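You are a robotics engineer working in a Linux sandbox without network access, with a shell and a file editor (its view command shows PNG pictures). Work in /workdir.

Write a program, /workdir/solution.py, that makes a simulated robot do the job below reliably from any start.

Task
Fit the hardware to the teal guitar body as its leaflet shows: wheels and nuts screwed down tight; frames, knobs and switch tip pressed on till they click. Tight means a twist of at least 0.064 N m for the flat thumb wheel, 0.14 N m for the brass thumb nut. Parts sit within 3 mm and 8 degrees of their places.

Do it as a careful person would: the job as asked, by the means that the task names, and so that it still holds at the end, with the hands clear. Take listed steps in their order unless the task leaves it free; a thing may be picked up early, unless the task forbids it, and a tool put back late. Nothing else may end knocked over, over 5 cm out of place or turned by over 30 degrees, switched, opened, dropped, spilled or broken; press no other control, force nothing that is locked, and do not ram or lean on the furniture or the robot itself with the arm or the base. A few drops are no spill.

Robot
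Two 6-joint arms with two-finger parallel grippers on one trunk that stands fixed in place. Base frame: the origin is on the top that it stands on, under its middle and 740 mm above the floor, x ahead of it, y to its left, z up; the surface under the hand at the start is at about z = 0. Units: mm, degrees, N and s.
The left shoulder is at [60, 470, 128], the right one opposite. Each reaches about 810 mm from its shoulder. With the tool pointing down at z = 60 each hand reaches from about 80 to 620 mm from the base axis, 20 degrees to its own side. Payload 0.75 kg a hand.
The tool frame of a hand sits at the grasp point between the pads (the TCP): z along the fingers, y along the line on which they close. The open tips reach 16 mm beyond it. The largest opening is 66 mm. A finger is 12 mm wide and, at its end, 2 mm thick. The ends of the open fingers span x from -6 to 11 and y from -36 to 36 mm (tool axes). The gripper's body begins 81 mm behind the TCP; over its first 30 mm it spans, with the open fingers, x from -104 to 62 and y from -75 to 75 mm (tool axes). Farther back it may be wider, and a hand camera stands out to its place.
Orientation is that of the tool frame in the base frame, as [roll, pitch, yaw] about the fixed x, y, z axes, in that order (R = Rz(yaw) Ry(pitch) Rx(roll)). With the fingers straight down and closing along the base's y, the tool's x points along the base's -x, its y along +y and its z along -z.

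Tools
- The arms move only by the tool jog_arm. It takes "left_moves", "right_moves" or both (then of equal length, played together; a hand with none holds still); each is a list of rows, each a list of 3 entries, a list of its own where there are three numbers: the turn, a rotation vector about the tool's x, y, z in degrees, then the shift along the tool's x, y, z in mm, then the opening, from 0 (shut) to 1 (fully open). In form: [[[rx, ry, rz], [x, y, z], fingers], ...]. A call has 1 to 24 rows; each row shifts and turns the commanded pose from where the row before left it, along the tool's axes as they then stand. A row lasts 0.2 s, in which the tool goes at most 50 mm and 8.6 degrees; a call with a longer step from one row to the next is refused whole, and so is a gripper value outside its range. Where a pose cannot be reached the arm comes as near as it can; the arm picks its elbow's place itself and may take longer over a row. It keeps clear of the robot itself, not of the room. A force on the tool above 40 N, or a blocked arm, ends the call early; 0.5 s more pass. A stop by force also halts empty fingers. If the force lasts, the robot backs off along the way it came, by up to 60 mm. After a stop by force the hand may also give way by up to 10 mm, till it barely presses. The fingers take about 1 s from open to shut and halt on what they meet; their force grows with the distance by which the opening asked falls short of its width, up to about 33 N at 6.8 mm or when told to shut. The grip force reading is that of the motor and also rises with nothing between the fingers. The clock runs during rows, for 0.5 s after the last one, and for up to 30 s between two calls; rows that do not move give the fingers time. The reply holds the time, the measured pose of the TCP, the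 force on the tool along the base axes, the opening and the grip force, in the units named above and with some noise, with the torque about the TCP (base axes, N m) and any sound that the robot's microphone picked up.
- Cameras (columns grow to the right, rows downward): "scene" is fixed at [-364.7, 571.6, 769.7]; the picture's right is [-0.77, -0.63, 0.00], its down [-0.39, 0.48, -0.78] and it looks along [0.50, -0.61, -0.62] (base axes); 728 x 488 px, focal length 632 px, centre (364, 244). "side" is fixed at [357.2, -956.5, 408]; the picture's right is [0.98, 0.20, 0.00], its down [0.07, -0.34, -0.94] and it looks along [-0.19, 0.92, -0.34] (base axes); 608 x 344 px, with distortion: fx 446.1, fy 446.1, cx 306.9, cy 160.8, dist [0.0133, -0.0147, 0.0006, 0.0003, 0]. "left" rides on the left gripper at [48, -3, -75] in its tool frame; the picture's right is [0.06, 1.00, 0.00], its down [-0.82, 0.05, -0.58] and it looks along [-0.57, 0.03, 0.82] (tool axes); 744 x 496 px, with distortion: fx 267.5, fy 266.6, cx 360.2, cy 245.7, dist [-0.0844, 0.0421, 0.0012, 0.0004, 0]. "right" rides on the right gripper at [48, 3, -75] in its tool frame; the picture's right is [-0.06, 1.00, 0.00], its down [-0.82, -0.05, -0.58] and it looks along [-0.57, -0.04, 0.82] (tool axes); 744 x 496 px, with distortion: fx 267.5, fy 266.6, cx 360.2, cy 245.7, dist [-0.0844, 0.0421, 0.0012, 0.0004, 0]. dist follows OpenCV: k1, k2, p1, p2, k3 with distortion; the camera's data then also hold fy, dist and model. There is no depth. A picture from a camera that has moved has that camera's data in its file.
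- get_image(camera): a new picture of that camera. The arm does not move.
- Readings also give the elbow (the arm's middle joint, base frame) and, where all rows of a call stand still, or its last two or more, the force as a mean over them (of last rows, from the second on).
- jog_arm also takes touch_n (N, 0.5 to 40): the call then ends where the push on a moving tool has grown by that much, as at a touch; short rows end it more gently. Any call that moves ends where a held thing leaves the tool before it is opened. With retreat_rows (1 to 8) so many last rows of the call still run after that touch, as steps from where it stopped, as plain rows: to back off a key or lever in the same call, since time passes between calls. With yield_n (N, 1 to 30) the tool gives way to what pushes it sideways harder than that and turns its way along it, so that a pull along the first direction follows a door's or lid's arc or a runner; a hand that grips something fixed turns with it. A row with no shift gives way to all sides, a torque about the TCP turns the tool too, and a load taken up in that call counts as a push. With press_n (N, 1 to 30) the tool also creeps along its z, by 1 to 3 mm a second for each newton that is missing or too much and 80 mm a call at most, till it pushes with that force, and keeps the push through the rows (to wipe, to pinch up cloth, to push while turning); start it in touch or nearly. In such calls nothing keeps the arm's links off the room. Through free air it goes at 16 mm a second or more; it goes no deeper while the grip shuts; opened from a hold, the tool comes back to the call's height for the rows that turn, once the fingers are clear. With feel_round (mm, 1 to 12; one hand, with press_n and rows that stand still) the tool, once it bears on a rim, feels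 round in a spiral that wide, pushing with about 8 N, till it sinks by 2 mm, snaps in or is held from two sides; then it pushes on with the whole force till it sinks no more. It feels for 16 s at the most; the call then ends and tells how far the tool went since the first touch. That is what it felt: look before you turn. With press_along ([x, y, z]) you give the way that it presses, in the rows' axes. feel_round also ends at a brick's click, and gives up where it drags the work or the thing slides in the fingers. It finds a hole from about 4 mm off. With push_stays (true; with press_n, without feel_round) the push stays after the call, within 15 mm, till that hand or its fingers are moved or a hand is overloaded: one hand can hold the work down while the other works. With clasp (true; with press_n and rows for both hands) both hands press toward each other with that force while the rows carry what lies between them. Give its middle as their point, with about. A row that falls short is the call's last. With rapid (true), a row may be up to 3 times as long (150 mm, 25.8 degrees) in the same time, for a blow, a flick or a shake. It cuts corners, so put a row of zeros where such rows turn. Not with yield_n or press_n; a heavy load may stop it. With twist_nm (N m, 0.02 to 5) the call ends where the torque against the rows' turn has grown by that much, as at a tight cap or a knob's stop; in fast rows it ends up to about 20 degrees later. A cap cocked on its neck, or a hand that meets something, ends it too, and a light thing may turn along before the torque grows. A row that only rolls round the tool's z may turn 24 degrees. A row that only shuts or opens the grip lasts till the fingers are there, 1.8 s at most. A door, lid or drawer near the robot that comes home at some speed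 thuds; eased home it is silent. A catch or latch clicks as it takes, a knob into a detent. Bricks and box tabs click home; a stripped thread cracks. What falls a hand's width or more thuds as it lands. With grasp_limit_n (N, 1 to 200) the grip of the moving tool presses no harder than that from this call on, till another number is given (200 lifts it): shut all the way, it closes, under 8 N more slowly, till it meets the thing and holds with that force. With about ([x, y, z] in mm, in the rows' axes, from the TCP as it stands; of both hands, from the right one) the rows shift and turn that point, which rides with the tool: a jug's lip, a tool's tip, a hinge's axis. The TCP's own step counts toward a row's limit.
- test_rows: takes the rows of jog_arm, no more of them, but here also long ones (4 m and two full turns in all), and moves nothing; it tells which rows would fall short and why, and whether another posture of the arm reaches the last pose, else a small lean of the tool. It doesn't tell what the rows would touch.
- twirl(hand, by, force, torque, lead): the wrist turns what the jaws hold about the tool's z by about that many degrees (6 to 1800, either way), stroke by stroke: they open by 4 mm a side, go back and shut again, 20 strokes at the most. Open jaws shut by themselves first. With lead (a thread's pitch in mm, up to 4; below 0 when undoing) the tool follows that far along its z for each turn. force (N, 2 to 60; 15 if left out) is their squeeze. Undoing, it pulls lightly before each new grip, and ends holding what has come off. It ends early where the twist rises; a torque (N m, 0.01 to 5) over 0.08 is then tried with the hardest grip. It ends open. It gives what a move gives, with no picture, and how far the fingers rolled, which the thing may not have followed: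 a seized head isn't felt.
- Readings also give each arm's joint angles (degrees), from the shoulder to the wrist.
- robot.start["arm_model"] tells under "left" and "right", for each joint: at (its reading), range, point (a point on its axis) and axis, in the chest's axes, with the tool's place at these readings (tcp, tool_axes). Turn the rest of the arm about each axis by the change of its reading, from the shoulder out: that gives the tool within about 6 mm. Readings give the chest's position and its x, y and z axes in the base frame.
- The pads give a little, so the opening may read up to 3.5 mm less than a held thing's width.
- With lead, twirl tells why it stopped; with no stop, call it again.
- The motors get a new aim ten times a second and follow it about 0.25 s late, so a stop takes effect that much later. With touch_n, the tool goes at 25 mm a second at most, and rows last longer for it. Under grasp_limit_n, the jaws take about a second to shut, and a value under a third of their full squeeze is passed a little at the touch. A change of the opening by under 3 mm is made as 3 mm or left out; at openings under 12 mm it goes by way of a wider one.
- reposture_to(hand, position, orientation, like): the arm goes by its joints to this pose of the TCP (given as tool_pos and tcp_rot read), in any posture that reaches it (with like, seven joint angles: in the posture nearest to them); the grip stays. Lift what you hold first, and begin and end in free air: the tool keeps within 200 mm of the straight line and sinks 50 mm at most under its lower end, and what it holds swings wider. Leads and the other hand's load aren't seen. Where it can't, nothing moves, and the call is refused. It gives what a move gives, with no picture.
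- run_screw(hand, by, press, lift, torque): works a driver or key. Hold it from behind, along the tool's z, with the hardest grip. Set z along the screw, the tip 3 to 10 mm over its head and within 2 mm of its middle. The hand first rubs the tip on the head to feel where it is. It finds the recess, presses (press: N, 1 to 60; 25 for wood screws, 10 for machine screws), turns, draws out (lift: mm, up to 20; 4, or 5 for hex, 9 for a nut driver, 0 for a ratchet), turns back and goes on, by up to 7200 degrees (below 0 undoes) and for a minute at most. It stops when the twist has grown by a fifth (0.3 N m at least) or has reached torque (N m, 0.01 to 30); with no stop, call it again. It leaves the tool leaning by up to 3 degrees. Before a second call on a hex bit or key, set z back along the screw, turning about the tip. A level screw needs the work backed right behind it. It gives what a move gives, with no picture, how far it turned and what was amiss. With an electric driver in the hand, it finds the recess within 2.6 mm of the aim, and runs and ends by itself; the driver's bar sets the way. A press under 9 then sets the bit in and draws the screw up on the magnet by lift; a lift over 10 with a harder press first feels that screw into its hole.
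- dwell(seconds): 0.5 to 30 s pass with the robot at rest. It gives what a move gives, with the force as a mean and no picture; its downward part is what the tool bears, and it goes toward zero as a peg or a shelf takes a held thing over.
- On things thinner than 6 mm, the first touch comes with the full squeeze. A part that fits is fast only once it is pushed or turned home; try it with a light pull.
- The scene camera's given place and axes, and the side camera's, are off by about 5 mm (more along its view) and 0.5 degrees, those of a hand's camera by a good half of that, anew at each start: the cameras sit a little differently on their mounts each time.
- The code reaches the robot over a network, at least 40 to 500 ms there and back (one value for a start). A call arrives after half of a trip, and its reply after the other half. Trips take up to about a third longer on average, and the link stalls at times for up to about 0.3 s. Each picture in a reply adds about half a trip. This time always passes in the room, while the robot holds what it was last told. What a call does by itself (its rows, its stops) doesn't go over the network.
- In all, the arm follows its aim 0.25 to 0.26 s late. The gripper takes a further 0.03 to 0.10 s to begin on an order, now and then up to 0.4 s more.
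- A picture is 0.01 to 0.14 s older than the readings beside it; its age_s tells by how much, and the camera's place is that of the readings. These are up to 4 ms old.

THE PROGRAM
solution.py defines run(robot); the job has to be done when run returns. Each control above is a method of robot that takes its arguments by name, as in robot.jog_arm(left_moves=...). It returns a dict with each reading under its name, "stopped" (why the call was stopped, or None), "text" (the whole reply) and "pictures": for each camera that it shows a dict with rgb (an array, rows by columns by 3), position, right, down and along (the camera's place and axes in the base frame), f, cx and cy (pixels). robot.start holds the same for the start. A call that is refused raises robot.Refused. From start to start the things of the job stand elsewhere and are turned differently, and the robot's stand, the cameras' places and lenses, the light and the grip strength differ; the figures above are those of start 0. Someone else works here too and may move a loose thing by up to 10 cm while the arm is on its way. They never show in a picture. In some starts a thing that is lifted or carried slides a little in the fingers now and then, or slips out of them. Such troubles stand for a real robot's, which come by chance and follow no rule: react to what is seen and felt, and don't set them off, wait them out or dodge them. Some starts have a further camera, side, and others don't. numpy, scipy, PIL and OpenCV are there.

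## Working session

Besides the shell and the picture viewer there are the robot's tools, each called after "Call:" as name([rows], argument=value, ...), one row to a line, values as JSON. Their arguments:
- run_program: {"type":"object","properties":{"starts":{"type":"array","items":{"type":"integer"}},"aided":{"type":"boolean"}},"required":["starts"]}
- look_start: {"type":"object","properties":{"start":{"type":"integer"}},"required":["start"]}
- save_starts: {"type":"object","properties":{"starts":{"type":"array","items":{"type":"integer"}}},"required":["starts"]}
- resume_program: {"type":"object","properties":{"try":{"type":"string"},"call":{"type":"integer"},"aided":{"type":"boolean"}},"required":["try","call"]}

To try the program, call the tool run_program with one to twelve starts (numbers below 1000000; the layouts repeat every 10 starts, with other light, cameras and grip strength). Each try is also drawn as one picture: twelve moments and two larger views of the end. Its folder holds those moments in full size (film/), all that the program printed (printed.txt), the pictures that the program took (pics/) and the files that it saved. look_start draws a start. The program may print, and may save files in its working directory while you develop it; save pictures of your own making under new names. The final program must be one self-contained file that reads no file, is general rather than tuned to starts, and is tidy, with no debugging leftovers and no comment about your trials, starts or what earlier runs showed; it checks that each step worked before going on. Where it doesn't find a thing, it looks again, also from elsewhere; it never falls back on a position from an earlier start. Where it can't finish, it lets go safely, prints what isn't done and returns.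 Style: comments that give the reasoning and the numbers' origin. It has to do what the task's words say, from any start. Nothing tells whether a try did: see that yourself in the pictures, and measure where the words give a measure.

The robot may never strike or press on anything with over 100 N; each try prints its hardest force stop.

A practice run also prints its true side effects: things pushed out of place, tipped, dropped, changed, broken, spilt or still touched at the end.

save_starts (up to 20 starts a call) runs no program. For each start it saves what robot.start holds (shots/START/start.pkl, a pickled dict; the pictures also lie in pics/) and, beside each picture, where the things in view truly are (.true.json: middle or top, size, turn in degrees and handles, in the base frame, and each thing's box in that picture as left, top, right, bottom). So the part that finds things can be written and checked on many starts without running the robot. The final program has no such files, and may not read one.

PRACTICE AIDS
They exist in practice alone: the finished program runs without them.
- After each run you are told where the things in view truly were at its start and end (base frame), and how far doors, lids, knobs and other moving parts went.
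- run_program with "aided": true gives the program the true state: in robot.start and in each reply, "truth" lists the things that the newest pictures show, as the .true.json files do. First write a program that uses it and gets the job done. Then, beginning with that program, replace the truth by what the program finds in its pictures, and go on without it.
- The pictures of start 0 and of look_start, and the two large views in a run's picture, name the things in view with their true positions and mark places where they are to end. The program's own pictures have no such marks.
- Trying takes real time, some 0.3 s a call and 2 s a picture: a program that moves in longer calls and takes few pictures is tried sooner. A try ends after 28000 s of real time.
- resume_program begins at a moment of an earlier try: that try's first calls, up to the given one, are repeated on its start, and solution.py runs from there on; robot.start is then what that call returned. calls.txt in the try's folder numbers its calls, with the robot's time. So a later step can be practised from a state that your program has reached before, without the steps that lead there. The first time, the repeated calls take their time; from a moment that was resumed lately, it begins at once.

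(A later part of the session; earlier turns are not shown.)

```bash
cd /workdir; cat src/1_base.py src/2_shapes.py
```

```text
"""Fit the hardware to the guitar body, in the order of its leaflet.

Units are mm, N and radians; poses are 4x4 matrices in the base frame.
"""
from collections import namedtuple

import cv2
import numpy as np
from scipy.interpolate import CubicSpline
from scipy.spatial.transform import Rotation

DEG = np.pi / 180
inv = np.linalg.inv
norm = np.linalg.norm


# ---------------------------------------------------------------- poses

def pose(rotation=None, position=(0, 0, 0)):
    T = np.eye(4)
    if rotation is not None:
        T[:3, :3] = rotation
    T[:3, 3] = position
    return T


def shift(x=0.0, y=0.0, z=0.0):
    return pose(None, (x, y, z))


def turn(axis, angle):
    """Rotation about the x, y or z axis (0, 1, 2)."""
    i, j = (axis + 1) % 3, (axis + 2) % 3
    T = np.eye(4)
    T[i, i] = T[j, j] = np.cos(angle)
    T[j, i] = np.sin(angle)
    T[i, j] = -T[j, i]
    return T


def from_vector(v):
    """Pose from a shift and a rotation vector."""
    return pose(cv2.Rodrigues(np.array(v[3:], float))[0], v[:3])


def to_vector(T):
    return np.r_[T[:3, 3], Rotation.from_matrix(T[:3, :3]).as_rotvec()]


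def apply(T, points):
    return np.asarray(points, float) @ T[:3, :3].T + T[:3, 3]


def wrap(angle, period=2 * np.pi):
    return (angle + period / 2) % period - period / 2


def heading(T):
    return np.arctan2(T[1, 0], T[0, 0])


def lean(T):
    """Angle between a pose's z axis and straight up."""
    return np.arccos(np.clip(T[2, 2], -1, 1))


def standing(x, y, z, yaw=0.0):
    return shift(x, y, z) @ turn(2, yaw)


DOWN = turn(1, np.pi)   # fingers down, closing along y, camera on the robot's side


# ---------------------------------------------------------------- shapes

def along_edges(corners, z, step=2.0, closed=True):
    """Points on a polygon's sides, clear of its corners, and the sides' directions."""
    corners = np.array(corners, float)
    ends = np.roll(corners, -1, 0)
    points, directions = [], []
    for a, b in list(zip(corners, ends))[:None if closed else -1]:
        n = max(2, int(norm(b - a) / step))
        points.append(a + (np.arange(n)[:, None] + 1) / (n + 1) * (b - a))
        directions.append(np.tile((b - a) / norm(b - a), (n, 1)))
    points, directions = np.vstack(points), np.vstack(directions)
    return np.c_[points, np.full(len(points), z)], np.c_[directions, np.zeros(len(points))]


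def along_circle(radius, z, at=(0, 0)):
    a = np.linspace(0, 2 * np.pi, int(np.clip(4 * radius, 14, 48)), endpoint=False)
    return (np.c_[at[0] + radius * np.cos(a), at[1] + radius * np.sin(a), 0 * a + z],
            np.c_[-np.sin(a), np.cos(a), 0 * a])


def rectangle(width, length, at=(0, 0)):
    return np.array([(-1, -1), (1, -1), (1, 1), (-1, 1)]) * (width / 2, length / 2) + at


class Solid:
    """An upright convex column from z0 to z1: the base of Cylinder and Prism.

    edges names those that show in a picture: "top", "foot" and "sides".
    """

    def contour(self, eye):
        for name, (points, directions), faces_eye in (("top", self.top, eye[2] > self.z1),
                                                      ("foot", self.foot, eye[2] < self.z0)):
            if name in self.edges:
                outward = np.c_[directions[:, 1], -directions[:, 0]]
                keep = faces_eye | ((outward * (eye[:2] - points[:, :2])).sum(1) > 0)
                yield points[keep], directions[keep]
        n = int((self.z1 - self.z0) / 1.6) - 1
        if "sides" in self.edges and n > 1:
            for a, b in self.uprights(eye):
                a, b = np.r_[a, self.z0], np.r_[b, self.z1]
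                yield np.linspace(a, b, n + 2)[1:-1], np.tile((b - a) / norm(b - a), (n, 1))

    def hides(self, points, eye, margin):
        """Which points have this solid, grown by margin, between them and the eye."""
        ray = eye - points
        rise = np.where(np.abs(ray[:, 2]) < 1e-6, 1e-6, ray[:, 2])
        a, b = (self.z0 - margin - points[:, 2]) / rise, (self.z1 + margin - points[:, 2]) / rise
        enter, leave = np.maximum(np.minimum(a, b), 0), np.minimum(np.maximum(a, b), 1)
        return (enter < leave) & self.crossed(points[:, :2], ray[:, :2], enter, leave, margin)


class Cylinder(Solid):
    def __init__(self, radius, z0, z1, at=(0, 0), edges="top foot sides", top_radius=None):
        self.radius, self.top_radius = radius, top_radius or radius
        self.z0, self.z1, self.at, self.edges = z0, z1, np.array(at, float), edges
        self.top, self.foot = along_circle(self.top_radius, z1, at), along_circle(radius, z0, at)

    def uprights(self, eye):
        off = eye[:2] - self.at
        widening = (self.top_radius - self.radius) / (self.z1 - self.z0)
        radius = self.radius + widening * (eye[2] - self.z0)
        if norm(off) < abs(radius) + 0.2 * abs(eye[2] - self.z1):   # seen end on
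            return []
        a = np.arctan2(off[1], off[0]) + np.array([-1, 1]) * np.arccos(radius / norm(off))
        return [(self.at + self.radius * d, self.at + self.top_radius * d)
                for d in np.c_[np.cos(a), np.sin(a)]]

    def crossed(self, start, ray, enter, leave, margin):
        start = start - self.at
        t = np.clip(-(start * ray).sum(1) / ((ray * ray).sum(1) + 1e-9), enter, leave)
        return norm(start + t[:, None] * ray, axis=1) < self.top_radius + margin


class Prism(Solid):
    def __init__(self, corners, z0, z1, edges="top foot sides"):
        self.corners, self.z0, self.z1, self.edges = np.array(corners, float), z0, z1, edges
        self.top, self.foot = along_edges(corners, z1), along_edges(corners, z0)
        side = np.roll(self.corners, -1, 0) - self.corners
        self.normals = np.c_[side[:, 1], -side[:, 0]] / norm(side, axis=1)[:, None]

    def uprights(self, eye):
        near = (self.normals * (eye[:2] - self.corners)).sum(1) > 0
        return [(corner, corner) for corner in self.corners[near != np.roll(near, 1)]]

    def crossed(self, start, ray, enter, leave, margin):
        room = (self.normals * self.corners).sum(1) + margin - start @ self.normals.T
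        rate = ray @ self.normals.T
        t = room / np.where(np.abs(rate) < 1e-9, 1e-9, rate)
        enter = np.maximum(enter, np.where(rate < 0, t, -np.inf).max(1))
        return enter < np.minimum(leave, np.where(rate >= 0, t, np.inf).min(1))


class Shape:
    """Solids, plus lines drawn on faces that look up (marks) or down (undermarks)."""

    def __init__(self, solids, marks=(), undermarks=()):
        self.solids, self.marks, self.undermarks = list(solids), list(marks), list(undermarks)

    def contour(self, eye, smallest=0):
        """Points on the edges that the eye can see, and the edges' directions."""
        lines = [line for solid in self.solids for line in solid.contour(eye)]
        lines += [line for line in self.marks if eye[2] > line[0][0, 2]]
        lines += [line for line in self.undermarks if eye[2] < line[0][0, 2]]
        lines = [line for line in lines if len(line[0]) and np.ptp(line[0], axis=0).max() > smallest]
        points, directions = (np.vstack(a) for a in zip(*lines))
        # Where an edge is foreshortened its points would pile up, so they are thinned out.
        length = norm(np.cross(directions, points - eye), axis=1) / norm(points - eye, axis=1)
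        seen = (np.diff(np.floor(np.cumsum(np.minimum(1.2 * length, 1))), prepend=0) > 0)
        seen &= (length > 0.2) & ~self.hides(points, eye, -0.4)
        return points[seen], directions[seen]

    def hides(self, points, eye, margin):
        return np.any([solid.hides(points, eye, margin) for solid in self.solids], axis=0)
```

```bash
cd /workdir; cat src/3_models.py
```

```text
# ---------------------------------------------------------------- the guitar
# All sizes were measured from hand-camera pictures.  The body's frame has its origin on the
# top face in the middle of the bridge cavity, y toward the neck and x toward the switch side.

BODY_HEIGHT = 42.0
OUTLINE = [
    (-34.6, 185.3), (-36.2, 184.3), (-39, 177.2), (-43, 163.8), (-47, 156.2), (-54.8, 160.3),
    (-58.9, 168.2), (-63.6, 177.8), (-72.9, 189.7), (-100.9, 187.7), (-112.8, 175.1),
    (-117.9, 159.4), (-120.8, 138.4), (-117.4, 107.8), (-109.3, 86.2), (-105.9, 63),
    (-114.9, 36.9), (-129.1, 18.5), (-143.9, -7.4), (-152.2, -38.1), (-153.2, -61.2),
    (-152.1, -83.5), (-146.9, -116.1), (-131, -141.1), (-109.9, -157.2), (-83, -170.8),
    (-57.2, -169.1), (-42.7, -162.2), (-9.6, -146), (17.6, -144), (37.9, -150.5),
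    (70.4, -164.4), (88.9, -170), (108.3, -165.6), (123.6, -151.7), (134.6, -139.8),
    (148.2, -112.5), (149.8, -88.4), (148.4, -63.8), (146.6, -34.9), (129.4, 16.6),
    (118.6, 32.6), (101.8, 60.8), (101.3, 89), (111.3, 110.2), (121, 130.7), (125.9, 161.9),
    (119.9, 192.9), (109.8, 214.8), (100.1, 222.8), (81.6, 224), (69.7, 214.5), (64.7, 201.1),
    (62.2, 191.3), (56.2, 177.1), (53, 174.6), (44.2, 178.4), (36.8, 185.8), (34.6, 187.9)]
NECK_POCKET = [(27.3, 186), (27.3, 127.8), (-27.3, 127.8), (-27.3, 186)]
NECK_CAVITY, BRIDGE_CAVITY = (0, 86), (0, 0)
CAVITY_DEPTH = 17.7
BRIDGE_POSTS = [(-37, -46), (37, -46)]
TAIL_STUDS = [(-41, -94), (41, -94)]
POTS = [(-90, 10), (-110, -36), (-107, -85), (-83, -130)]   # from the neck to the tail
GUARD_PINS = [(-68, 70), (-74, 134)]
SWITCH = (90, 156)

Post = namedtuple("Post", "base_radius shoulder radius top")
BRIDGE_POST = Post(6.0, 4.5, 2.45, 23.2)
TAIL_STUD = Post(7.5, 3.6, 2.9, 24.4)
POT = Post(6.6, 2.5, 2.95, 12.2)
GUARD_PIN = Post(7.0, 7.5, 3.0, 13.3)
SWITCH_LEVER = Post(6.0, 7.5, 2.15, 18.6)


def body_outline(step):
    knots = np.r_[0, np.cumsum(norm(np.diff(OUTLINE, axis=0), axis=1))]
    curve, t = CubicSpline(knots, OUTLINE), np.arange(4, knots[-1] - 4, step)
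    directions = curve(t, 1) / norm(curve(t, 1), axis=1)[:, None]
    return np.c_[curve(t), 0 * t], np.c_[directions, 0 * t]


def body_shape():
    marks = [body_outline(3.5), along_edges(NECK_POCKET, 0.0, 3.0, closed=False)]
    marks += [along_edges(rectangle(72, 40, at), 0.0, 3.0) for at in (NECK_CAVITY, BRIDGE_CAVITY)]
    solids = []
    for post, places in ((BRIDGE_POST, BRIDGE_POSTS), (TAIL_STUD, TAIL_STUDS), (POT, POTS),
                         (GUARD_PIN, GUARD_PINS), (SWITCH_LEVER, [SWITCH])):
        for at in places:
            # A base's wall mirrors the lacquer, so only its top rim makes a sure edge.
            if post is POT:
                a = np.arange(6) * np.pi / 3
                corners = at + post.base_radius * np.c_[np.cos(a), np.sin(a)]
                solids.append(Prism(corners, 0, post.shoulder, edges="top"))
            else:
                solids.append(Cylinder(post.base_radius, 0, post.shoulder, at, edges="top"))
            solids.append(Cylinder(post.radius, post.shoulder, post.top - 0.6, at, edges="sides"))
    return Shape(solids, marks)


BODY = body_shape()


# ---------------------------------------------------------------- the parts
# A part's frame has its origin in the middle of its underside, z up and y along its length.

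def washer_shape(radius, height, hole, edges="top foot sides"):
    return Shape([Cylinder(radius, 0, height, edges=edges)],
                 [along_circle(hole, height)], [along_circle(hole, 0)])


def plate_shape(corners, height, hole, holes, edges="top foot sides", marks=()):
    return Shape([Prism(corners, 0, height, edges)],
                 [along_circle(hole, height, at) for at in holes] + list(marks),
                 [along_circle(hole, 0, at) for at in holes])


def frame_shape():
    outer, inner, height = (47.2, 90), (39.6, 71.6), 9
    bars = [Prism(rectangle(3.8, 90, (side * 21.7, 0)), 0, height, "") for side in (-1, 1)]
    bars += [Prism(rectangle(47.2, 9.2, (0, side * 40.4)), 0, height, "") for side in (-1, 1)]
    return Shape(bars, [along_edges(rectangle(*size), z)
                        for size in (outer, inner) for z in (0, height)])


PICKUP = Shape([Prism(rectangle(37.5, 69.6), 0, 34)],
               [along_circle(2.35, 34, (x, y)) for x in (-9.1, 9.1) for y in np.linspace(-25.4, 25.4, 6)])
FRAME = frame_shape()
WHEEL = washer_shape(9.5, 6, 2.85)
NUT = washer_shape(9.5, 11.7, 3.2)
RING = washer_shape(17.4, 3, 6.45, "top")
BRIDGE = plate_shape(rectangle(13.7, 89.7), 11, 3.2, [(0, -37), (0, 37)])
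TAILPIECE = plate_shape(rectangle(18.7, 103.7), 12, 3.7, [(0, -41), (0, 41)])
GUARD = plate_shape([(20.5, -50), (20.5, 50), (-8.5, 50), (-20.5, 35.7), (-10.7, -38), (1.2, -50)],
                    3, 3.7, [(7.5, -30), (1.5, 34)], "top")
KNOB = Shape([Cylinder(12.6, 0, 13), Cylinder(11, 13, 15.7, edges="top")], [], [along_circle(3.3, 0)])
TIP = Shape([Cylinder(6.3, 0, 16, edges="foot sides"),
             Cylinder(6.3, 16, 21, edges="top sides", top_radius=3.3)], [], [along_circle(2.3, 0)])

# width lies between the jaws and grip is the pads' height over the underside.  spins counts the
# turns about z that leave a part the same; a round one is tried in 24.  colour is what tint()
# gives for it, and perches are the heights of the racks on which it may stand.
Kind = namedtuple("Kind", "name shape width length height grip spins colour perches")
ROUND = 24
SILVER, BLACK, YELLOW = (0.4, 0.45), (-0.7, 0.45), (0.1, -0.6)
PICKGUARD = Kind("pickguard", GUARD, 36, 100, 3, 2, 1, SILVER, [14])
BLACK_TAILPIECE = Kind("tailpiece", TAILPIECE, 18.7, 103.7, 12, 6.5, 2, BLACK, [])
SILVER_PICKUP = Kind("silver pickup", PICKUP, 37.5, 69.6, 34, 27, 2, SILVER, [])
BLACK_PICKUP = Kind("black pickup", PICKUP, 37.5, 69.6, 34, 27, 2, BLACK, [])
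CREAM_FRAME = Kind("pickup frame", FRAME, 47.2, 90, 9, 5.5, 2, (-0.15, 0.05), [])
SILVER_BRIDGE = Kind("bridge", BRIDGE, 13.7, 89.7, 14, 6.5, 2, SILVER, [])
SWITCH_RING = Kind("switch ring", RING, 34.8, 34.8, 3, 3, ROUND, BLACK, [14])
BLACK_KNOB = Kind("black knob", KNOB, 25.2, 25.2, 15.7, 7.5, ROUND, BLACK, [6])
GOLD_KNOB = Kind("gold knob", KNOB, 25.2, 25.2, 15.7, 7.5, ROUND, YELLOW, [6])
THUMB_WHEEL = Kind("thumb wheel", WHEEL, 19, 19, 6, 4.5, ROUND, SILVER, [12])
THUMB_NUT = Kind("thumb nut", NUT, 19, 19, 11.7, 7, ROUND, YELLOW, [6])
SWITCH_TIP = Kind("switch tip", TIP, 12.6, 12.6, 21, 11, ROUND, (0.4, 0.25), [6])
# Large things are sought first, as a small shape can match a piece of one.
KINDS = [PICKGUARD, BLACK_TAILPIECE, SILVER_PICKUP, BLACK_PICKUP, CREAM_FRAME, SILVER_BRIDGE,
         SWITCH_RING, BLACK_KNOB, GOLD_KNOB, THUMB_WHEEL, THUMB_NUT, SWITCH_TIP]

# The wheels' rack has its origin between the two wheels; the other rack has it under the ring.
WHEEL_RACK = Shape([Prism(rectangle(165, 110, (55, 0)), 0, 6, "top")]
                   + [Cylinder(2.5, 6, 18, (x, y), "") for x in (0, 55, 110) for y in (-27.5, 27.5)])
RING_RACK = Shape([Prism(rectangle(195, 52, (70, 0)), 0, 6, "top"),
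                   Prism(rectangle(150, 16, (68, 0)), 6, 13, "")])

# The leaflet's card has its origin in the middle of its foot and x up its face.
CARD_WIDTH, CARD_LENGTH, CARD_SLOPE = 420, 304, 60 * DEG
CARD = Shape([Prism(rectangle(CARD_LENGTH, CARD_WIDTH, (CARD_LENGTH / 2, 0)), -1, 0, "top")])


# ---------------------------------------------------------------- the leaflet's steps
# Heights are of a part's underside over the body's top: entry where it first meets its post or
# cavity, rest where it stops without being pressed or turned, seat where it ends.

Step = namedtuple("Step", "kind at yaw entry rest seat finish")
ACROSS = np.pi / 2
STEPS = [
    Step(SILVER_PICKUP, NECK_CAVITY, ACROSS, 0, -CAVITY_DEPTH, -CAVITY_DEPTH, None),
    Step(BLACK_PICKUP, BRIDGE_CAVITY, ACROSS, 0, -CAVITY_DEPTH, -CAVITY_DEPTH, None),
    *[Step(CREAM_FRAME, at, ACROSS, 16.3, 1, 0, "press") for at in (NECK_CAVITY, BRIDGE_CAVITY)],
    *[Step(THUMB_WHEEL, at, 0, BRIDGE_POST.top, 7.5, 4.5, "screw") for at in BRIDGE_POSTS],
    Step(BLACK_TAILPIECE, (0, -94), ACROSS, TAIL_STUD.top, 3.6, 3.6, None),
    Step(SILVER_BRIDGE, (0, -46), ACROSS, BRIDGE_POST.top, 10.5, 10.5, None),
    *[Step(THUMB_NUT, at, 0, TAIL_STUD.top, 21.6, 15.6, "screw") for at in TAIL_STUDS],
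    Step(SWITCH_RING, SWITCH, 0, SWITCH_LEVER.shoulder, 0, 0, None),
    Step(PICKGUARD, (-75.5, 100), 0, GUARD_PIN.top, 7.5, 7.5, None),
    Step(SWITCH_TIP, SWITCH, 0, SWITCH_LEVER.top, 9, 8, "press"),
    *[Step(BLACK_KNOB, at, 0, POT.top, 3.3, 2.5, "press") for at in POTS[2:]],
    *[Step(GOLD_KNOB, at, 0, POT.top, 3.3, 2.5, "press") for at in POTS[:2]]]
```

```bash
cd /workdir; cat src/4_vision.py
```

```text
# ---------------------------------------------------------------- pictures

# Straight edges of one finger (start and end; tool axes, y counted from the fingertip's face).
FINGER_EDGES = np.array([
    [(7.9, 0.0, 16.28), (-0.88, -0.05, 16.22)], [(-1.35, 0.08, 15.36), (-25.45, 6.71, -51.95)],
    [(8.64, 1.61, 17.22), (18.67, 25.1, -34.39)], [(9.71, 7.21, -42.16), (6.06, 3.48, -18.22)],
    [(10.55, 6.88, -42.96), (17.04, 7.93, -49.88)], [(9.11, 8.28, -54.92), (-5.6, 7.38, -55.4)],
    [(25.19, 14.99, -43.3), (25.47, 20.58, -43.11)]])
# Two rings of points that together cover a finger as its camera sees it.
FINGER_COVER = [
    [(8, 0, 16.3), (8.5, 1.9, 16.3), (18.7, 25.1, -34.4), (25.2, 23, -43.2), (26, 30, -44),
     (30, 30, -54), (22, 34, -66), (-20, 30, -76), (-34, 9, -76), (-25.5, 6.7, -52), (-1.1, 0, 16.2)],
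    [(25.2, 8, -43.2), (25.4, 26, -43.2), (22, 26, -60), (22, 8, -60)]]
EDGE_MIN = 0.025   # wood grain and shadow rims stay below this contrast per pixel


def lookup(image, uv):
    """An image's values at any array of (column, row) positions."""
    flat = np.asarray(uv, np.float32).reshape(-1, 2)
    rows = -(-len(flat) // 1024)    # remap wants a 2-D array of moderate size
    grid = np.zeros((max(rows, 1) * 1024, 2), np.float32)
    grid[:len(flat)] = flat
    values = cv2.remap(image, grid.reshape(-1, 1024, 2), None, cv2.INTER_LINEAR,
                       borderMode=cv2.BORDER_REPLICATE)
    return values.reshape(-1, *image.shape[2:])[:len(flat)].reshape(uv.shape[:-1] + image.shape[2:])


class Picture:
    """A camera picture with the pose from which it was taken."""

    def __init__(self, data, camera=None):
        self.lens = data
        u, _, v = np.linalg.svd(np.array([data["right"], data["down"], data["along"]]).T)
        self.told = pose(u @ v, data["position"])
        self.camera = self.told if camera is None else camera
        rgb = data["rgb"].astype(np.float32)
        self.fine = cv2.GaussianBlur(rgb, (0, 0), 0.7)
        self.soft = cv2.GaussianBlur(rgb, (0, 0), 3.0)
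        self.free = np.zeros(rgb.shape[:2], np.float32)
        self.free[4:-4, 4:-4] = 1
        self._field = self._rays = None

    def project(self, points):
        """Pixels of points given in the camera's axes."""
        lens = self.lens
        x, y = (points[..., i] / np.maximum(points[..., 2], 1e-3) for i in (0, 1))
        k1, k2, p1, p2, k3 = lens.get("dist", np.zeros(5))
        r = np.minimum(x * x + y * y, 9.0)
        s = 1 + r * (k1 + r * (k2 + r * k3))
        u = x * s + 2 * p1 * x * y + p2 * (r + 2 * x * x)
        v = y * s + p1 * (r + 2 * y * y) + 2 * p2 * x * y
        return np.stack([lens["f"] * u + lens["cx"], lens.get("fy", lens["f"]) * v + lens["cy"]],
                        -1).clip(-5000, 5000)

    def pixels(self, points):
        return self.project(apply(inv(self.camera), points))

    def shows(self, uv):
        return lookup(self.free, uv) > 0.99

    def mask_fingers(self, mount, width):
        for ring in FINGER_COVER:
            ring = np.array(ring) + (0, width / 2, 0)
            ring = np.vstack([np.linspace(a, b, 6) for a, b in zip(ring, np.roll(ring, -1, 0))])
            for side in (-1, 1):
                points = apply(inv(mount), ring * (1, side, 1))
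                points[:, 2] = np.maximum(points[:, 2], norm(points[:, :2], axis=1) / 2.5)
                polygon = [self.project(points).round().astype(np.int32)]
                cv2.fillPoly(self.free, polygon, 0)
                cv2.polylines(self.free, polygon, True, 0, 6)

    def across(self, points, directions):
        """Pixels of edge points (camera axes), and the picture's directions across the edges."""
        uv = self.project(points)
        t = self.project(points + 0.2 * directions) - uv
        t /= norm(t, axis=1)[:, None] + 1e-9
        return uv, np.c_[t[:, 1], -t[:, 0]]

    def find_edges(self, uv, normals, reach):
        """Distance along each normal to the likeliest edge within reach, and its contrast.

        Contrast is what the fine picture's slope has over the soft one's: that keeps the
        sharp rims of things and drops the rims of shadows.  It is taken relative to the
        brightness, as black parts often lie in the hand's own shadow.
        """
        steps = np.arange(-reach - 1.5, reach + 1.51, 0.5)
        line = uv[:, None] + steps[None, :, None] * normals[:, None]
        aside = np.c_[-normals[:, 1], normals[:, 0]][:, None]
        fine = sum(lookup(self.fine, line + k * aside) for k in (-1, 0, 1)) / 3
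        soft = lookup(self.soft, line)
        slope, soft_slope = (norm(a[:, 4:] - a[:, :-4], axis=2) / 2 for a in (fine, soft))
        contrast = (slope - soft_slope) / (np.minimum(soft[:, 2:-2].mean(2), 70) + 12)
        before, here, after = slope[:, :-2], slope[:, 1:-1], slope[:, 2:]
        contrast = np.maximum(contrast[:, 1:-1], 0) * ((here >= before) & (here >= after))
        steps = steps[3:-3]
        merit = contrast / (contrast + 0.08) * np.exp(-0.5 * (steps / (0.8 * reach)) ** 2)
        best = np.arange(len(uv)), merit.argmax(1)
        peak = 0.25 * (before - after)[best] / np.minimum((before - 2 * here + after)[best], -1e-6)
        return steps[best[1]] + peak.clip(-0.5, 0.5), contrast[best]

    def edge_field(self):
        """Edge contrast with doubled direction angle, so that crossing edges cancel."""
        if self._field is None:
            terms = []
            for image in (self.fine, self.soft):
                gx, gy = (cv2.Sobel(image, -1, *d, scale=1 / 8) for d in ((1, 0), (0, 1)))
                terms.append([cv2.transform(a, np.ones((1, 3))) for a in (gx * gx, gy * gy, gx * gy)])
            (xx, yy, xy), (soft_xx, soft_yy, _) = terms
            contrast = np.maximum(np.sqrt(xx + yy) - np.sqrt(soft_xx + soft_yy), 0)
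            contrast /= np.minimum(self.soft.mean(2), 70) + 12
            weight = contrast / (contrast + 0.06) / (xx + yy + 1e-6) * self.free
            self._field = np.dstack([(xx - yy) * weight, 2 * xy * weight])
        return self._field

    def edge_rays(self):
        """For each pixel on an edge: the rays to its two ends (camera axes), and its strength."""
        if self._rays is None:
            field = self.edge_field()
            strength, angle = norm(field, axis=2), np.arctan2(field[..., 1], field[..., 0]) / 2
            slopes = [(3000 * strength * f(angle)).astype(np.int16) for f in (np.cos, np.sin)]
            at = np.nonzero(cv2.Canny(*slopes, 950, 1300, L2gradient=True))
            half = 0.5 * np.c_[-np.sin(angle[at]), np.cos(angle[at])]
            uv = np.stack([np.c_[at[1], at[0]] + side * half for side in (-1, 1)], 1)
            lens = self.lens
            matrix = np.array([[lens["f"], 0, lens["cx"]], [0, lens["fy"], lens["cy"]], [0, 0, 1]])
            rays = cv2.undistortPoints(uv.reshape(-1, 1, 2), matrix, np.array(lens["dist"], float))
            self._rays = np.dstack([rays.reshape(-1, 2, 2), np.ones((len(uv), 2))]), strength[at]
        return self._rays


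Fit = namedtuple("Fit", "pose support count information")


def visible_edges(picture, shape, T, others=()):
    """The shape's edge points (its own axes) that the picture can show, with their directions.

    others are (shape, pose) of things that may stand in the way.
    """
    eye = picture.camera[:3, 3]
    points, directions = shape.contour(apply(inv(T), eye))
    seen = apply(inv(picture.camera) @ T, points)
    keep = (seen[:, 2] > 15) & picture.shows(picture.project(seen))
    points, directions = points[keep], directions[keep]
    for other, place in others:
        keep = ~other.hides(apply(inv(place) @ T, points), apply(inv(place), eye), 1.2)
        points, directions = points[keep], directions[keep]
    return points, directions


def fit(pictures, shape, start, spread, others=(), reaches=(4, 3, 2, 1.5), pivot=None, prior=None):
    """Move a shape from the pose start till its edges lie on the edges in the pictures.

    spread is the doubt (3 shifts, 3 turns) in the pose prior, in the axes of pivot.  Support
    is the share of the shape's visible edge points that found an edge within a pixel.
    """
    prior = start if prior is None else prior
    pivot = prior if pivot is None else pivot
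    T, weights = start, 1 / np.asarray(spread, float) ** 2
    for reach in reaches:
        jacobians, misses, trusts = [np.zeros((0, 6))], [np.zeros(0)], [np.zeros(0)]
        for picture in pictures:
            points, directions = visible_edges(picture, shape, T, others)
            to_camera = inv(picture.camera) @ T
            seen = apply(to_camera, points)
            uv, normals = picture.across(seen, directions @ to_camera[:3, :3].T)
            miss, contrast = picture.find_edges(uv, normals, reach)
            axes = (inv(picture.camera) @ pivot)[:3, :3].T
            rate = np.stack([((picture.project(seen + 0.01 * a) - uv) * normals).sum(1)
                             for a in axes], 1) / 0.01
            jacobians.append(np.c_[rate, np.cross(apply(inv(pivot) @ T, points), rate)])
            misses.append(miss)
            trusts.append((contrast > EDGE_MIN) * contrast / (contrast + 0.04))
        J, miss, trust = np.vstack(jacobians), np.concatenate(misses), np.concatenate(trusts)
        moved, step = to_vector(inv(pivot) @ T @ inv(prior) @ pivot), np.zeros(6)
        for _ in range(4):
            # Neighbouring points err alike, so each counts as good to 1 px only.
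            w = trust / (1 + ((miss - J @ step) / (0.35 * reach)) ** 2)
            information = J.T @ (w[:, None] * J)
            step = np.linalg.solve(information + np.diag(weights), J.T @ (w * miss) - weights * moved)
        T = pivot @ from_vector(step) @ inv(pivot) @ T
    hits = (trust > 0) & (np.abs(miss - J @ step) < 1.0)
    return Fit(T, hits.sum() / max(len(hits), 1), len(hits), information)


def grid(*ranges):
    """All combinations of steps, from (half width, step) for each axis."""
    axes = [np.arange(-int(half / step), int(half / step) + 1) * step for half, step in ranges]
    return np.stack(np.meshgrid(*axes, indexing="ij"), -1).reshape(-1, len(axes))


def search(pictures, shape, poses, offsets, blur=1.0, keep=3):
    """The best distinct placements among the poses shifted by the offsets (base axes)."""
    fields = [cv2.GaussianBlur(picture.edge_field(), (0, 0), blur) for picture in pictures]
    found = []
    for T in poses:
        score = np.zeros(len(offsets))
        for picture, field in zip(pictures, fields):
            points, directions = shape.contour(apply(inv(T), picture.camera[:3, 3]))
            every = max(1, len(points) // 70)
            to_camera = inv(picture.camera) @ T
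            seen = apply(to_camera, points[::every])
            _, n = picture.across(seen, directions[::every] @ to_camera[:3, :3].T)
            uv = picture.project(seen[None] + (offsets @ picture.camera[:3, :3])[:, None])
            wanted = np.c_[n[:, 0] ** 2 - n[:, 1] ** 2, 2 * n[:, 0] * n[:, 1]]
            score += (lookup(field, uv) * wanted).sum(2).mean(1)
        for _ in range(keep):
            best = score.argmax()
            found.append((score[best], shift(*offsets[best]) @ T))
            score[norm(offsets - offsets[best], axis=1) < 3] = -1
    chosen = []
    for _, T in sorted(found, key=lambda f: -f[0]):
        steps = [to_vector(inv(other) @ T) for other in chosen]
        if all(norm(s[:3]) > 2.5 or norm(s[3:]) > 8 * DEG for s in steps):
            chosen.append(T)
        if len(chosen) == keep:
            break
    return chosen


class Fingers:
    """Both fingers' edges, as a shape in the tool's axes."""

    def __init__(self, width):
        lines = [(np.linspace(0.15, 0.85, n)[:, None] * (b - a) + a + (0, width / 2, 0),
                  np.tile((b - a) / norm(b - a), (n, 1)))
                 for (a, b), n in zip(FINGER_EDGES, (8, 24, 18, 6, 5, 6, 5))]
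        self.lines = [np.vstack([a, a * (1, -1, 1)]) for a in map(np.vstack, zip(*lines))]

    def contour(self, eye):
        return self.lines


def find_mount(data, told, width):
    """The camera's true pose on its hand, from where the open fingers show in a picture."""
    picture, fingers = Picture(data, told), Fingers(width)
    spread = [2.5] * 3 + [0.25 * DEG] * 3
    fits = [fit([picture], fingers, T, spread, reaches=(6, 4, 3, 2, 1.5), prior=np.eye(4),
                pivot=shift(*told[:3, 3]))
            for T in search([picture], fingers, [np.eye(4)], grid(*[(7, 0.7)] * 3), blur=2.0)]
    best = max(fits, key=lambda f: f.support)
    return inv(best.pose) @ told, best.support


def search_body(picture):
    """Rough poses of the body: its outline has teal on the inside and none outside."""
    red, green, blue = cv2.split(picture.soft)
    teal = ((np.minimum(green, blue + 0.15 * green) - red) / (green + 15) / 0.25).clip(0, 1)
    teal = cv2.GaussianBlur((teal - 0.4) * picture.free, (0, 0), 2)
    floor = np.c_[grid((480, 4), (480, 4)), np.full(241 * 241, BODY_HEIGHT)] + (330, 0, 0)
    seen = apply(inv(picture.camera), floor)
    plan = (lookup(teal, picture.project(seen)) * (seen[:, 2] > 30)).reshape(241, 241)
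    found = []
    for yaw in np.arange(-40, 41, 2.5) * DEG:
        ring = apply(turn(2, yaw), body_outline(6.0)[0])[:, 1::-1] / 4 + 70
        inside = cv2.fillPoly(np.zeros((141, 141), np.float32), [ring.round().astype(np.int32)], 1)
        pattern = 2 * inside - cv2.dilate(inside, np.ones((13, 13)))
        score = cv2.filter2D(plan.astype(np.float32), -1, pattern, borderType=cv2.BORDER_CONSTANT)
        found.append((score.max(), standing(*floor[score.argmax()], yaw)))
    return max(found, key=lambda f: f[0])[1]
```

```bash
cd /workdir; cat src/5_arm.py src/6_plan.py
```

```text
# ---------------------------------------------------------------- arms

# Link lengths and joint ranges are those of robot.start["arm_model"].  The first joint's range
# is narrower: test_rows reports the robot's own body in the way beyond 76 degrees.
UPPER_ARM, ELBOW_OFFSET, FOREARM, HAND = 300.0, 59.55, 300.0, 199.7
JOINT_AXES = (2, 1, 1, 0, 1, 0)
JOINT_RANGES = np.array([(-76, -104, 14, -175, 5, -175), (76, 70, 178, 175, 126, 175)]) * DEG
LINKS = [np.eye(4), np.eye(4), shift(ELBOW_OFFSET, 0, UPPER_ARM) @ turn(1, -np.pi / 2),
         shift(FOREARM), np.eye(4), np.eye(4)]
FLANGE = shift(HAND) @ turn(1, np.pi / 2)
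# Friction lets each joint trail its aim by about this much (measured by turning back).
FRICTION = np.array([0.25, 0.5, 0.45, 0.15, 0.2, 0.2]) * DEG
# Motor torque for each radian that a joint trails its aim, in N mm (from the force readings).
STIFFNESS = np.array([43, 265, 227, 10.4, 37, 10.4]) * 1000
FULL_OPENING = 66.0
PAD = np.array([3.0, 0.0, 12.2])   # the middle of the fingertips' gripping faces, in tool axes


class Trouble(Exception):
    """A step did not work; the message says what was seen or felt."""


def between(A, B, count):
    """Poses on the straight way from A to B, without A."""
    spin = to_vector(inv(A) @ B)[3:]
    return [pose((A @ from_vector(np.r_[0, 0, 0, s * spin]))[:3, :3],
                 A[:3, 3] + s * (B[:3, 3] - A[:3, 3])) for s in np.arange(1, count + 1) / count]


class Arm:
    """One arm with its camera.

    The motors' readings are off from the true angles by offsets, which the Survey finds.
    Poses that go in and out of this class are true ones.  q holds the angles as read, and
    aim the angles of the commanded pose, which no reading tells and which is kept track of.
    """

    def __init__(self, robot, side):
        self.robot, self.side = robot, side
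        start = robot.start
        self.shoulder = np.add(start["arm_model"][side]["point"][1], start["chest position"])
        self.offsets = np.zeros(6)
        self.opening = FULL_OPENING
        self.take_readings(robot.dwell(seconds=0.5))
        self.aim = self.q
        self.mount = self.told_mount = inv(self.tool) @ Picture(self.snap()).told

    def frames(self, q):
        """The frames of the six joints, then the tool's."""
        frames = [shift(*self.shoulder)]
        for link, axis, angle in zip(LINKS, JOINT_AXES, q):
            frames.append(frames[-1] @ link @ turn(axis, angle))
        return frames[1:] + [frames[-1] @ FLANGE]

    def forward(self, q):
        return self.frames(q)[-1]

    def inverse(self, T):
        """Joint angles with the elbow up, for a pose or an array of poses.

        Beyond its reach the arm is stretched toward the pose, with the elbow out of its range.
        """
        x, y, z, tool = (T[..., :3, i] for i in range(4))
        wrist = tool - HAND * z - self.shoulder
        upper, bend = np.hypot(UPPER_ARM, ELBOW_OFFSET), np.arctan2(ELBOW_OFFSET, UPPER_ARM)
        d = np.clip(norm(wrist, axis=-1), 10, upper + FOREARM - 1e-6)
        at_shoulder = np.arccos((upper ** 2 + d ** 2 - FOREARM ** 2) / (2 * upper * d))
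        at_elbow = np.arccos((upper ** 2 + FOREARM ** 2 - d ** 2) / (2 * upper * FOREARM))
        q1 = np.arctan2(wrist[..., 1], wrist[..., 0])
        q2 = np.arctan2(norm(wrist[..., :2], axis=-1), wrist[..., 2]) - at_shoulder - bend
        q3 = np.pi - at_elbow + bend
        dip = q2 + q3 - np.pi / 2
        ahead = np.stack([np.cos(q1) * np.cos(dip), np.sin(q1) * np.cos(dip), -np.sin(dip)], -1)
        aside = np.stack([-np.sin(q1), np.cos(q1), 0 * q1], -1)
        under = np.cross(aside, ahead)
        return np.stack([q1, q2, q3, np.arctan2((aside * z).sum(-1), (under * z).sum(-1)),
                         np.arccos((ahead * z).sum(-1).clip(-1, 1)),
                         np.arctan2((ahead * y).sum(-1), -(ahead * x).sum(-1))], -1)

    def angles(self, T):
        """The readings at which the tool is truly at T."""
        return self.inverse(T) - self.offsets

    def reaches(self, T, margin=1 * DEG):
        q = self.angles(T)
        return np.all((q > JOINT_RANGES[0] + margin) & (q < JOINT_RANGES[1] - margin), axis=-1)

    @property
    def tool(self):
        return self.forward(self.q + self.offsets)

    def take_readings(self, reply):
        read = {key[len(self.side) + 1:]: value for key, value in reply.items()
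                if key.startswith(self.side + "_")}
        rotation = Rotation.from_euler("xyz", read["tcp_rot"], degrees=True).as_matrix()
        self.q = self.inverse(pose(rotation, read["tool_pos"]))
        self.width = read["width"]
        self.force = np.array(read.get("mean force", read["force"]))
        self.twist = -np.dot(read["moment"], rotation[:, 2])
        self.stopped, self.heard = reply["stopped"], str(reply.get("heard") or "")

    def rows(self, aims):
        """Rows that take the commanded pose from the first of these angles through the others."""
        poses = [self.forward(aim) for aim in aims]
        steps = [to_vector(inv(A) @ B) for A, B in zip(poses, poses[1:])]
        return [[list(s[3:] / DEG), list(s[:3]), self.opening / FULL_OPENING] for s in steps]

    def send(self, rows, aim, **options):
        """One call, which ends at aim unless it is stopped; a stop that was not asked for raises."""
        self.take_readings(self.robot.jog_arm(**{self.side + "_moves": rows}, **options))
        self.aim = self.q if self.stopped else aim
        if self.stopped and (not options or "left the tool" in self.stopped):
            raise Trouble(self.stopped.split(";")[0])

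    def split(self, a, b, pace):
        """Even steps from the angles a to b, of at most pace mm and 7.5 degrees at the tool."""
        rows = np.array([row[:2] for row in self.rows(np.linspace(a, b, 2 + int(np.abs(b - a).max() * 6)))])
        count = len(rows) * (norm(rows, axis=2) / (7.5, pace)).max()
        return list(np.linspace(a, b, int(count) + 2)[1:])

    def play(self, aims, rest=1, pace=42.0):
        steps = [self.aim]
        for aim in aims:
            steps += self.split(steps[-1], aim, pace)
        steps += steps[-1:] * rest
        for first in range(0, len(steps) - 1, 24):
            piece = steps[first:first + 25]
            self.send(self.rows(piece), piece[-1])

    def follow(self, poses, touching=False, pace=42.0):
        """Go through the poses, with all joints turning evenly from one to the next.

        A joint that turns back stands still till its aim has crossed the friction, so the
        aim is put ahead of it; only by a part for small turns, or the arm hunts to and fro.
        """
        aims, q, lead = [], self.q, self.aim - self.q
        for goal in map(self.angles, poses):
            lead = np.clip(lead + 2 * (goal - q), -FRICTION, FRICTION)
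            aims.append(goal + lead)
            q = goal
        self.play(aims, pace=pace)
        if not touching:
            # In free air no joint trails by more than its friction, which corrects the record.
            resting = np.clip(self.aim - self.q, -FRICTION, FRICTION)
            self.aim = self.q + np.where(np.abs(lead) < FRICTION, resting, lead)

    def line(self, T, pace=20.0, start=None):
        start = self.tool if start is None else start
        return between(start, T, int(norm(T[:3, 3] - start[:3, 3]) / pace) + 1)

    def move(self, T, pace=20.0, touching=False):
        self.follow(self.line(T, pace), touching)

    def miss(self, T):
        """Where the fingertips are, from where they would be at T (base axes)."""
        return apply(self.tool, PAD) - apply(T, PAD)

    def ease(self, T, heights=(14, 7, 0), tolerance=1.3, run_up=16):
        """Come down to T in steps.

        A joint at rest breaks loose with a jump of 0.2 to 0.4 degrees, so nudging to and fro
        is no use.  Steps in one direction keep the joints sliding, each makes up for the
        last one's miss, and a poor landing is tried again from above.
        """
        for height in heights:
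            self.move(shift(z=height) @ T)
            if self.miss(T)[2] > height + 4:
                raise Trouble("the hand met something on its way down")
        for slack in (0, 0.3, 0.6):
            if norm(self.miss(T)) < tolerance + slack:
                break
            self.follow([shift(z=run_up * h) @ T for h in (0.5, 1, 1, 0.67, 0.33, 0)])

    def push(self, T, force):
        """Bear straight down with this force on what holds the fingertips at about T.

        The joints are unequally soft, so a pose commanded straight below would also push
        sideways, hard enough to slide the guitar.  Here each joint gets just its own share.
        """
        frames = np.array(self.frames(self.inverse(T)))
        levers = apply(T, PAD) - frames[:6, :3, 3]
        torques = -force * np.cross(frames[range(6), :3, JOINT_AXES], levers)[:, 2]
        lead = torques / STIFFNESS
        self.play([self.angles(T) + lead + np.clip(lead, -FRICTION, FRICTION)], rest=3, pace=5)

    def relax(self):
        """Aim at where the arm is, so that it neither pushes nor springs when the fingers open."""
        self.play([self.q], pace=10)

    def roll(self, angle, pace=24 * DEG, **options):
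        """Turn the tool about its own z, which takes the last joint alone; False if stopped."""
        count = int(abs(angle) / pace) + 1
        rows = [[[0, 0, step / DEG], [0, 0, 0], self.opening / FULL_OPENING]
                for step in [angle / count] * count + [0]]
        self.send(rows, self.aim + (0, 0, 0, 0, 0, angle), **options)
        return not self.stopped

    def set_fingers(self, opening):
        self.opening = float(np.clip(opening, 0, FULL_OPENING))
        self.play([], rest=2 + int(abs(self.opening - self.width) / 12))

    def allows(self, T):
        """Whether the arm can swing to T without meeting the robot itself."""
        rows = self.rows(np.linspace(self.aim, self.angles(T), 13))
        return "fall short" not in self.robot.test_rows(**{self.side + "_moves": rows})["text"]

    def snap(self):
        return self.robot.get_image(camera=self.side)["pictures"][self.side]

    def look(self):
        picture = Picture(self.snap())
        picture.q = self.inverse(picture.told @ inv(self.told_mount))
        self.locate(picture)
        picture.mask_fingers(self.mount, self.width)
        return picture

    def locate(self, picture):
        picture.tool = self.forward(picture.q + self.offsets)
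        picture.camera = picture.tool @ self.mount


class Survey:
    """The body's pose and both arms' joint offsets, from all pictures of the body so far."""

    # Doubts before any picture: the body lies level on its mat; the readings are some degrees off.
    BODY_DOUBT = [100, 100, 1.0, 0.05 * DEG, 0.05 * DEG, 1]
    OFFSET_DOUBT = [1.5 * DEG] * 6
    # What constant offsets leave unexplained in a picture's pose.
    SCATTER = np.diag(np.square([0.3] * 3 + [0.1 * DEG] * 3))

    def __init__(self, arms, body):
        self.arms, self.body, self.sights = arms, body, []

    def add(self, arm, picture, found):
        """Take in a fit of the body, made with the body as its pivot."""
        weight = inv(inv(found.information + 1e-6 * np.eye(6)) + self.SCATTER)
        self.sights.append((arm, picture.q, arm.mount @ inv(picture.camera) @ found.pose, weight))
        for _ in range(2):
            self.improve()

    def improve(self):
        level = standing(*self.body[:2, 3], BODY_HEIGHT, heading(self.body))
        normal = np.diag(1 / np.r_[self.BODY_DOUBT, self.OFFSET_DOUBT * len(self.arms)] ** 2)
        gradient = normal @ np.concatenate([to_vector(inv(level) @ self.body)]
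                                           + [arm.offsets for arm in self.arms])
        to_body = inv(self.body)
        for arm, q, seen, weight in self.sights:
            frames = to_body @ np.array(arm.frames(q + arm.offsets))
            axes, first = frames[range(6), :3, JOINT_AXES], 6 + 6 * self.arms.index(arm)
            J = np.zeros((6, len(normal)))
            J[:, :6] = -np.eye(6)
            J[:, first:first + 6] = np.c_[np.cross(frames[:6, :3, 3], axes), axes].T
            normal += J.T @ weight @ J
            gradient += J.T @ weight @ to_vector(frames[6] @ seen)
        step = -np.linalg.solve(normal, gradient).reshape(-1, 6)
        self.body = self.body @ from_vector(step[0])
        for arm, change in zip(self.arms, step[1:]):
            arm.offsets = arm.offsets + change


# ---------------------------------------------------------------- room for the hand

def block(*ranges, step=20):
    axes = [np.linspace(a, b, int((b - a) / step) + 2) for a, b in ranges]
    return np.stack(np.meshgrid(*axes), -1).reshape(-1, 3)


# Behind the fingers (tool axes): their rail, the camera, the housing opposite it, the wrist.
HAND_POINTS = np.vstack([block((-45, 62), (-75, 75), (-111, -81)), block((36, 62), (-15, 15), (-81, -68)),
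                         block((-104, -45), (-25, 25), (-111, -84)),
                         block((-125, -45), (-25, 25), (-160, -111), step=28),
                         block((-35, 35), (-35, 35), (-235, -111), step=40)])


def finger_points(opening):
    """The fingers are wedges that widen all round from a tip of 9 by 2 mm."""
    return np.array([(x, side * (opening / 2 + y), 16.2 - s)
                     for s in (0, 4, 9, 15, 22, 30, 40, 52, 66, 82)
                     for x in np.linspace(-1 - 0.36 * s, 8 + 0.2 * s, 3)
                     for y in (0.1 * s, min(1.9 + 0.457 * s, 34)) for side in (-1, 1)])


def corner_points(shape):
    return np.vstack([rim[0] for solid in shape.solids for rim in (solid.top, solid.foot)])


def columns(shape, T):
    """Height and plan outline of each of a shape's solids."""
    solids = [apply(T, np.vstack([solid.top[0], solid.foot[0]])) for solid in shape.solids]
    return [(p[:, 2].max(), cv2.convexHull(p[:, :2].astype(np.float32))[:, 0]) for p in solids]


class Terrain:
    """A height map of all that the hand has to stay above.

    Nothing on the bench overhangs, so from a pose that is clear the way straight up is too.
    """

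    CELL, CORNER, SIZE = 2.0, np.array([-300, -900]), (600, 900)

    def __init__(self, columns):
        heights = np.zeros(self.SIZE, np.float32)
        for height, outline in sorted(columns, key=lambda column: column[0]):
            cv2.fillPoly(heights, [self.cells(np.asarray(outline))[:, ::-1].copy()], float(height))
        # Things are grown by 2 mm for the fingers, which the camera guides, and by 10 mm for the rest.
        self.near, self.wide = (cv2.dilate(heights, cv2.getStructuringElement(cv2.MORPH_ELLIPSE, (n, n)))
                                for n in (3, 11))

    def cells(self, points):
        cells = np.round((points[..., :2] - self.CORNER) / self.CELL).astype(np.int32)
        return cells.clip(0, np.array(self.SIZE, np.int32) - 1)

    def bears(self, points, floor):
        """Where a thing can lie with its underside at this height; racks are up to 14 mm tall."""
        under = floor - self.near[tuple(self.cells(points).T)]
        return (under > -3) & (under < 17)

    def room(self, heights, poses, points):
        """For each of an array of poses, the least height of its points over a map."""
        placed = points @ poses[:, :3, :3].transpose(0, 2, 1) + poses[:, None, :3, 3]
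        cells = self.cells(placed)
        return (placed[..., 2] - heights[cells[..., 0], cells[..., 1]]).min(1)


def raised(poses, heights):
    poses = poses.copy()
    poses[..., 2, 3] += heights
    return poses


def strain(arm, tools, rise=0):
    """How ill each of an array of poses suits the arm; infinite if it, or rise above it, is out of reach.

    Small steps are coarse with the elbow stretched or the wrist straight.
    """
    q = arm.angles(raised(tools, rise)) / DEG
    cost = ((55 - q[:, 2]).clip(0) / 22) ** 2 + ((35 - q[:, 4]).clip(0) / 15) ** 2
    cost += (q[:, 5] / 400) ** 2 + ((np.abs(q[:, 0]) - 68).clip(0) / 6) ** 2
    reached = arm.reaches(tools, 3 * DEG) & arm.reaches(raised(tools, rise), 3 * DEG)
    return np.where(reached, cost, np.inf)


def effort(arm, terrain, tools, opening, rise):
    """The cost of working at each of an array of tool poses, and how far to stay above it.

    A slanting hand sees less well from where its camera is, and a crowded one may touch things.
    """
    cost, lift = strain(arm, tools, rise), np.zeros(len(tools))
    some = np.isfinite(cost) & (tools[:, 2, 2] < -np.cos(58 * DEG))
    T, fingers = tools[some], finger_points(opening)
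    lift[some] = (1.2 - terrain.room(terrain.near, T, fingers)).clip(0)
    crowding = (-1.5 - terrain.room(terrain.wide, T, fingers)).clip(0, 8)
    headroom = terrain.room(terrain.wide, T, HAND_POINTS) + lift[some]
    slant = np.arccos((-T[:, 2, 2]).clip(-1, 1)) / DEG
    cost[some] += ((slant / 25) ** 2 + (-T[:, 2, 0]).clip(0) + lift[some] / 10 + crowding / 8
                   + ((20 - headroom).clip(0) / 12) ** 2 + np.where(headroom < 6, np.inf, 0))
    return np.where(some & (lift < 3.5), cost, np.inf), lift


def spins(count):
    return np.array([turn(2, 2 * np.pi * i / count) for i in range(count)])


def grips(kind, rolls=(0,)):
    """Tool poses in a part's axes: jaws across its width, at all slants about the closing line."""
    sides = (1, -1) if kind.spins == 1 else (1,)
    return np.array([shift(z=kind.grip) @ turn(2, side * np.pi / 2) @ turn(1, pitch * DEG)
                     @ turn(0, roll * DEG) @ DOWN @ shift(*-PAD)
                     for side in sides for roll in rolls for pitch in range(-180, 180, 5)])


Transfer = namedtuple("Transfer", "cost arm pick place goal")


def transfers(arm, terrain, kind, start, goal, rise, rolls=(0,)):
    """For each grip, the arm's best way to take a part from the pose start to goal.

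    The tool's pose is pick at start and place at goal, which is turned to suit it.
    """
    symmetries, tools = spins(kind.spins), grips(kind, rolls)
    picks = (start @ symmetries)[None] @ tools[:, None]
    cost, lift = effort(arm, terrain, picks.reshape(-1, 4, 4), kind.width + OPEN_GAP, PICK_RISE)
    best = np.arange(len(tools)), cost.reshape(len(tools), -1).argmin(1)
    picks = raised(picks[best], lift.reshape(len(tools), -1)[best])
    cost = cost.reshape(len(tools), -1)[best]
    held = (inv(start @ symmetries[best[1]]) @ picks)[np.isfinite(cost)]
    picks, cost = picks[np.isfinite(cost)], cost[np.isfinite(cost)]
    places = (goal @ symmetries)[None] @ held[:, None]
    more, _ = effort(arm, terrain, places.reshape(-1, 4, 4), kind.width + RELEASE_GAP, rise)
    more = more.reshape(len(held), kind.spins)
    return [Transfer(cost[i] + more[i, j], arm, picks[i], places[i, j], goal @ symmetries[j])
            for i, j in enumerate(more.argmin(1)) if np.isfinite(more[i, j])]


OPEN_GAP, RELEASE_GAP = 14, 9   # by how much the jaws are wider than a part
PICK_RISE = 40                  # from this far above its grip the camera finds a part
TRAVEL_HEIGHT = 90              # 20 mm over the tallest of the guitar's hardware
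SIGHT = np.array([-0.33, 0, 0.944])   # tool axes; toward the part of the picture that the fingers leave free


def viewpoint(arm, terrain, point, distance, yaw, pitch=0.0):
    """A tool pose from which the camera sees the point, as near as may be to a yaw and pitch."""
    turns = grid((180 * DEG, 15 * DEG), (40 * DEG, 10 * DEG))
    tools = np.array([turn(2, yaw + a) @ turn(1, pitch + b) @ DOWN for a, b in turns])
    tools[:, :3, 3] = point - tools[:, :3, :3] @ (arm.mount[:3, 3] + distance * SIGHT)
    cost = strain(arm, tools) / 4 + ((turns / (40 * DEG, 20 * DEG)) ** 2).sum(1)
    room = terrain.room(terrain.wide, tools, np.vstack([HAND_POINTS, finger_points(arm.opening)]))
    cost[room < 25] = np.inf
    for i in np.argsort(cost)[:12]:
        if np.isfinite(cost[i]) and arm.allows(tools[i]):
            return tools[i]
    return None


def parking(arm):
    """Out of the other hand's way and clear of the work, near to where the hands start."""
    return standing(300, 380 * np.sign(arm.shoulder[1]), 220) @ DOWN


def travel(arm, terrain, T, load=np.zeros((0, 3))):
    """Go up, swing over and come down at T.  load has the points of a held part, in tool axes."""
    points = np.vstack([finger_points(arm.opening), load])

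    def overhead(P):
        lack = max(TRAVEL_HEIGHT - apply(P, np.vstack([points, HAND_POINTS]))[:, 2].min(), 0)
        options = raised(np.array([P] * 11), np.linspace(lack, 0, 11))
        return options[np.argmax(np.r_[arm.reaches(options[:-1], 6 * DEG), True])]

    up, over = overhead(arm.tool), overhead(T)
    middle = arm.forward((arm.inverse(up) + arm.inverse(over)) / 2)
    for stops in ([], [shift(z=40) @ middle], [shift(z=90) @ middle], [parking(arm)]):
        q = arm.inverse(np.array([up] + stops + [over]))
        way = np.array([arm.forward(p) for a, b in zip(q, q[1:]) for p in np.linspace(a, b, 30)])
        room = np.minimum(terrain.room(terrain.wide, way, points), terrain.room(terrain.wide, way, HAND_POINTS))
        if room.min() > min(12, room[0] - 1, room[-1] - 1) and all(arm.reaches(P) for P in stops):
            arm.follow(arm.line(up, 30) + stops + [over] + arm.line(T, 30, over))
            return
    raise Trouble("the hand has no clear way")
```

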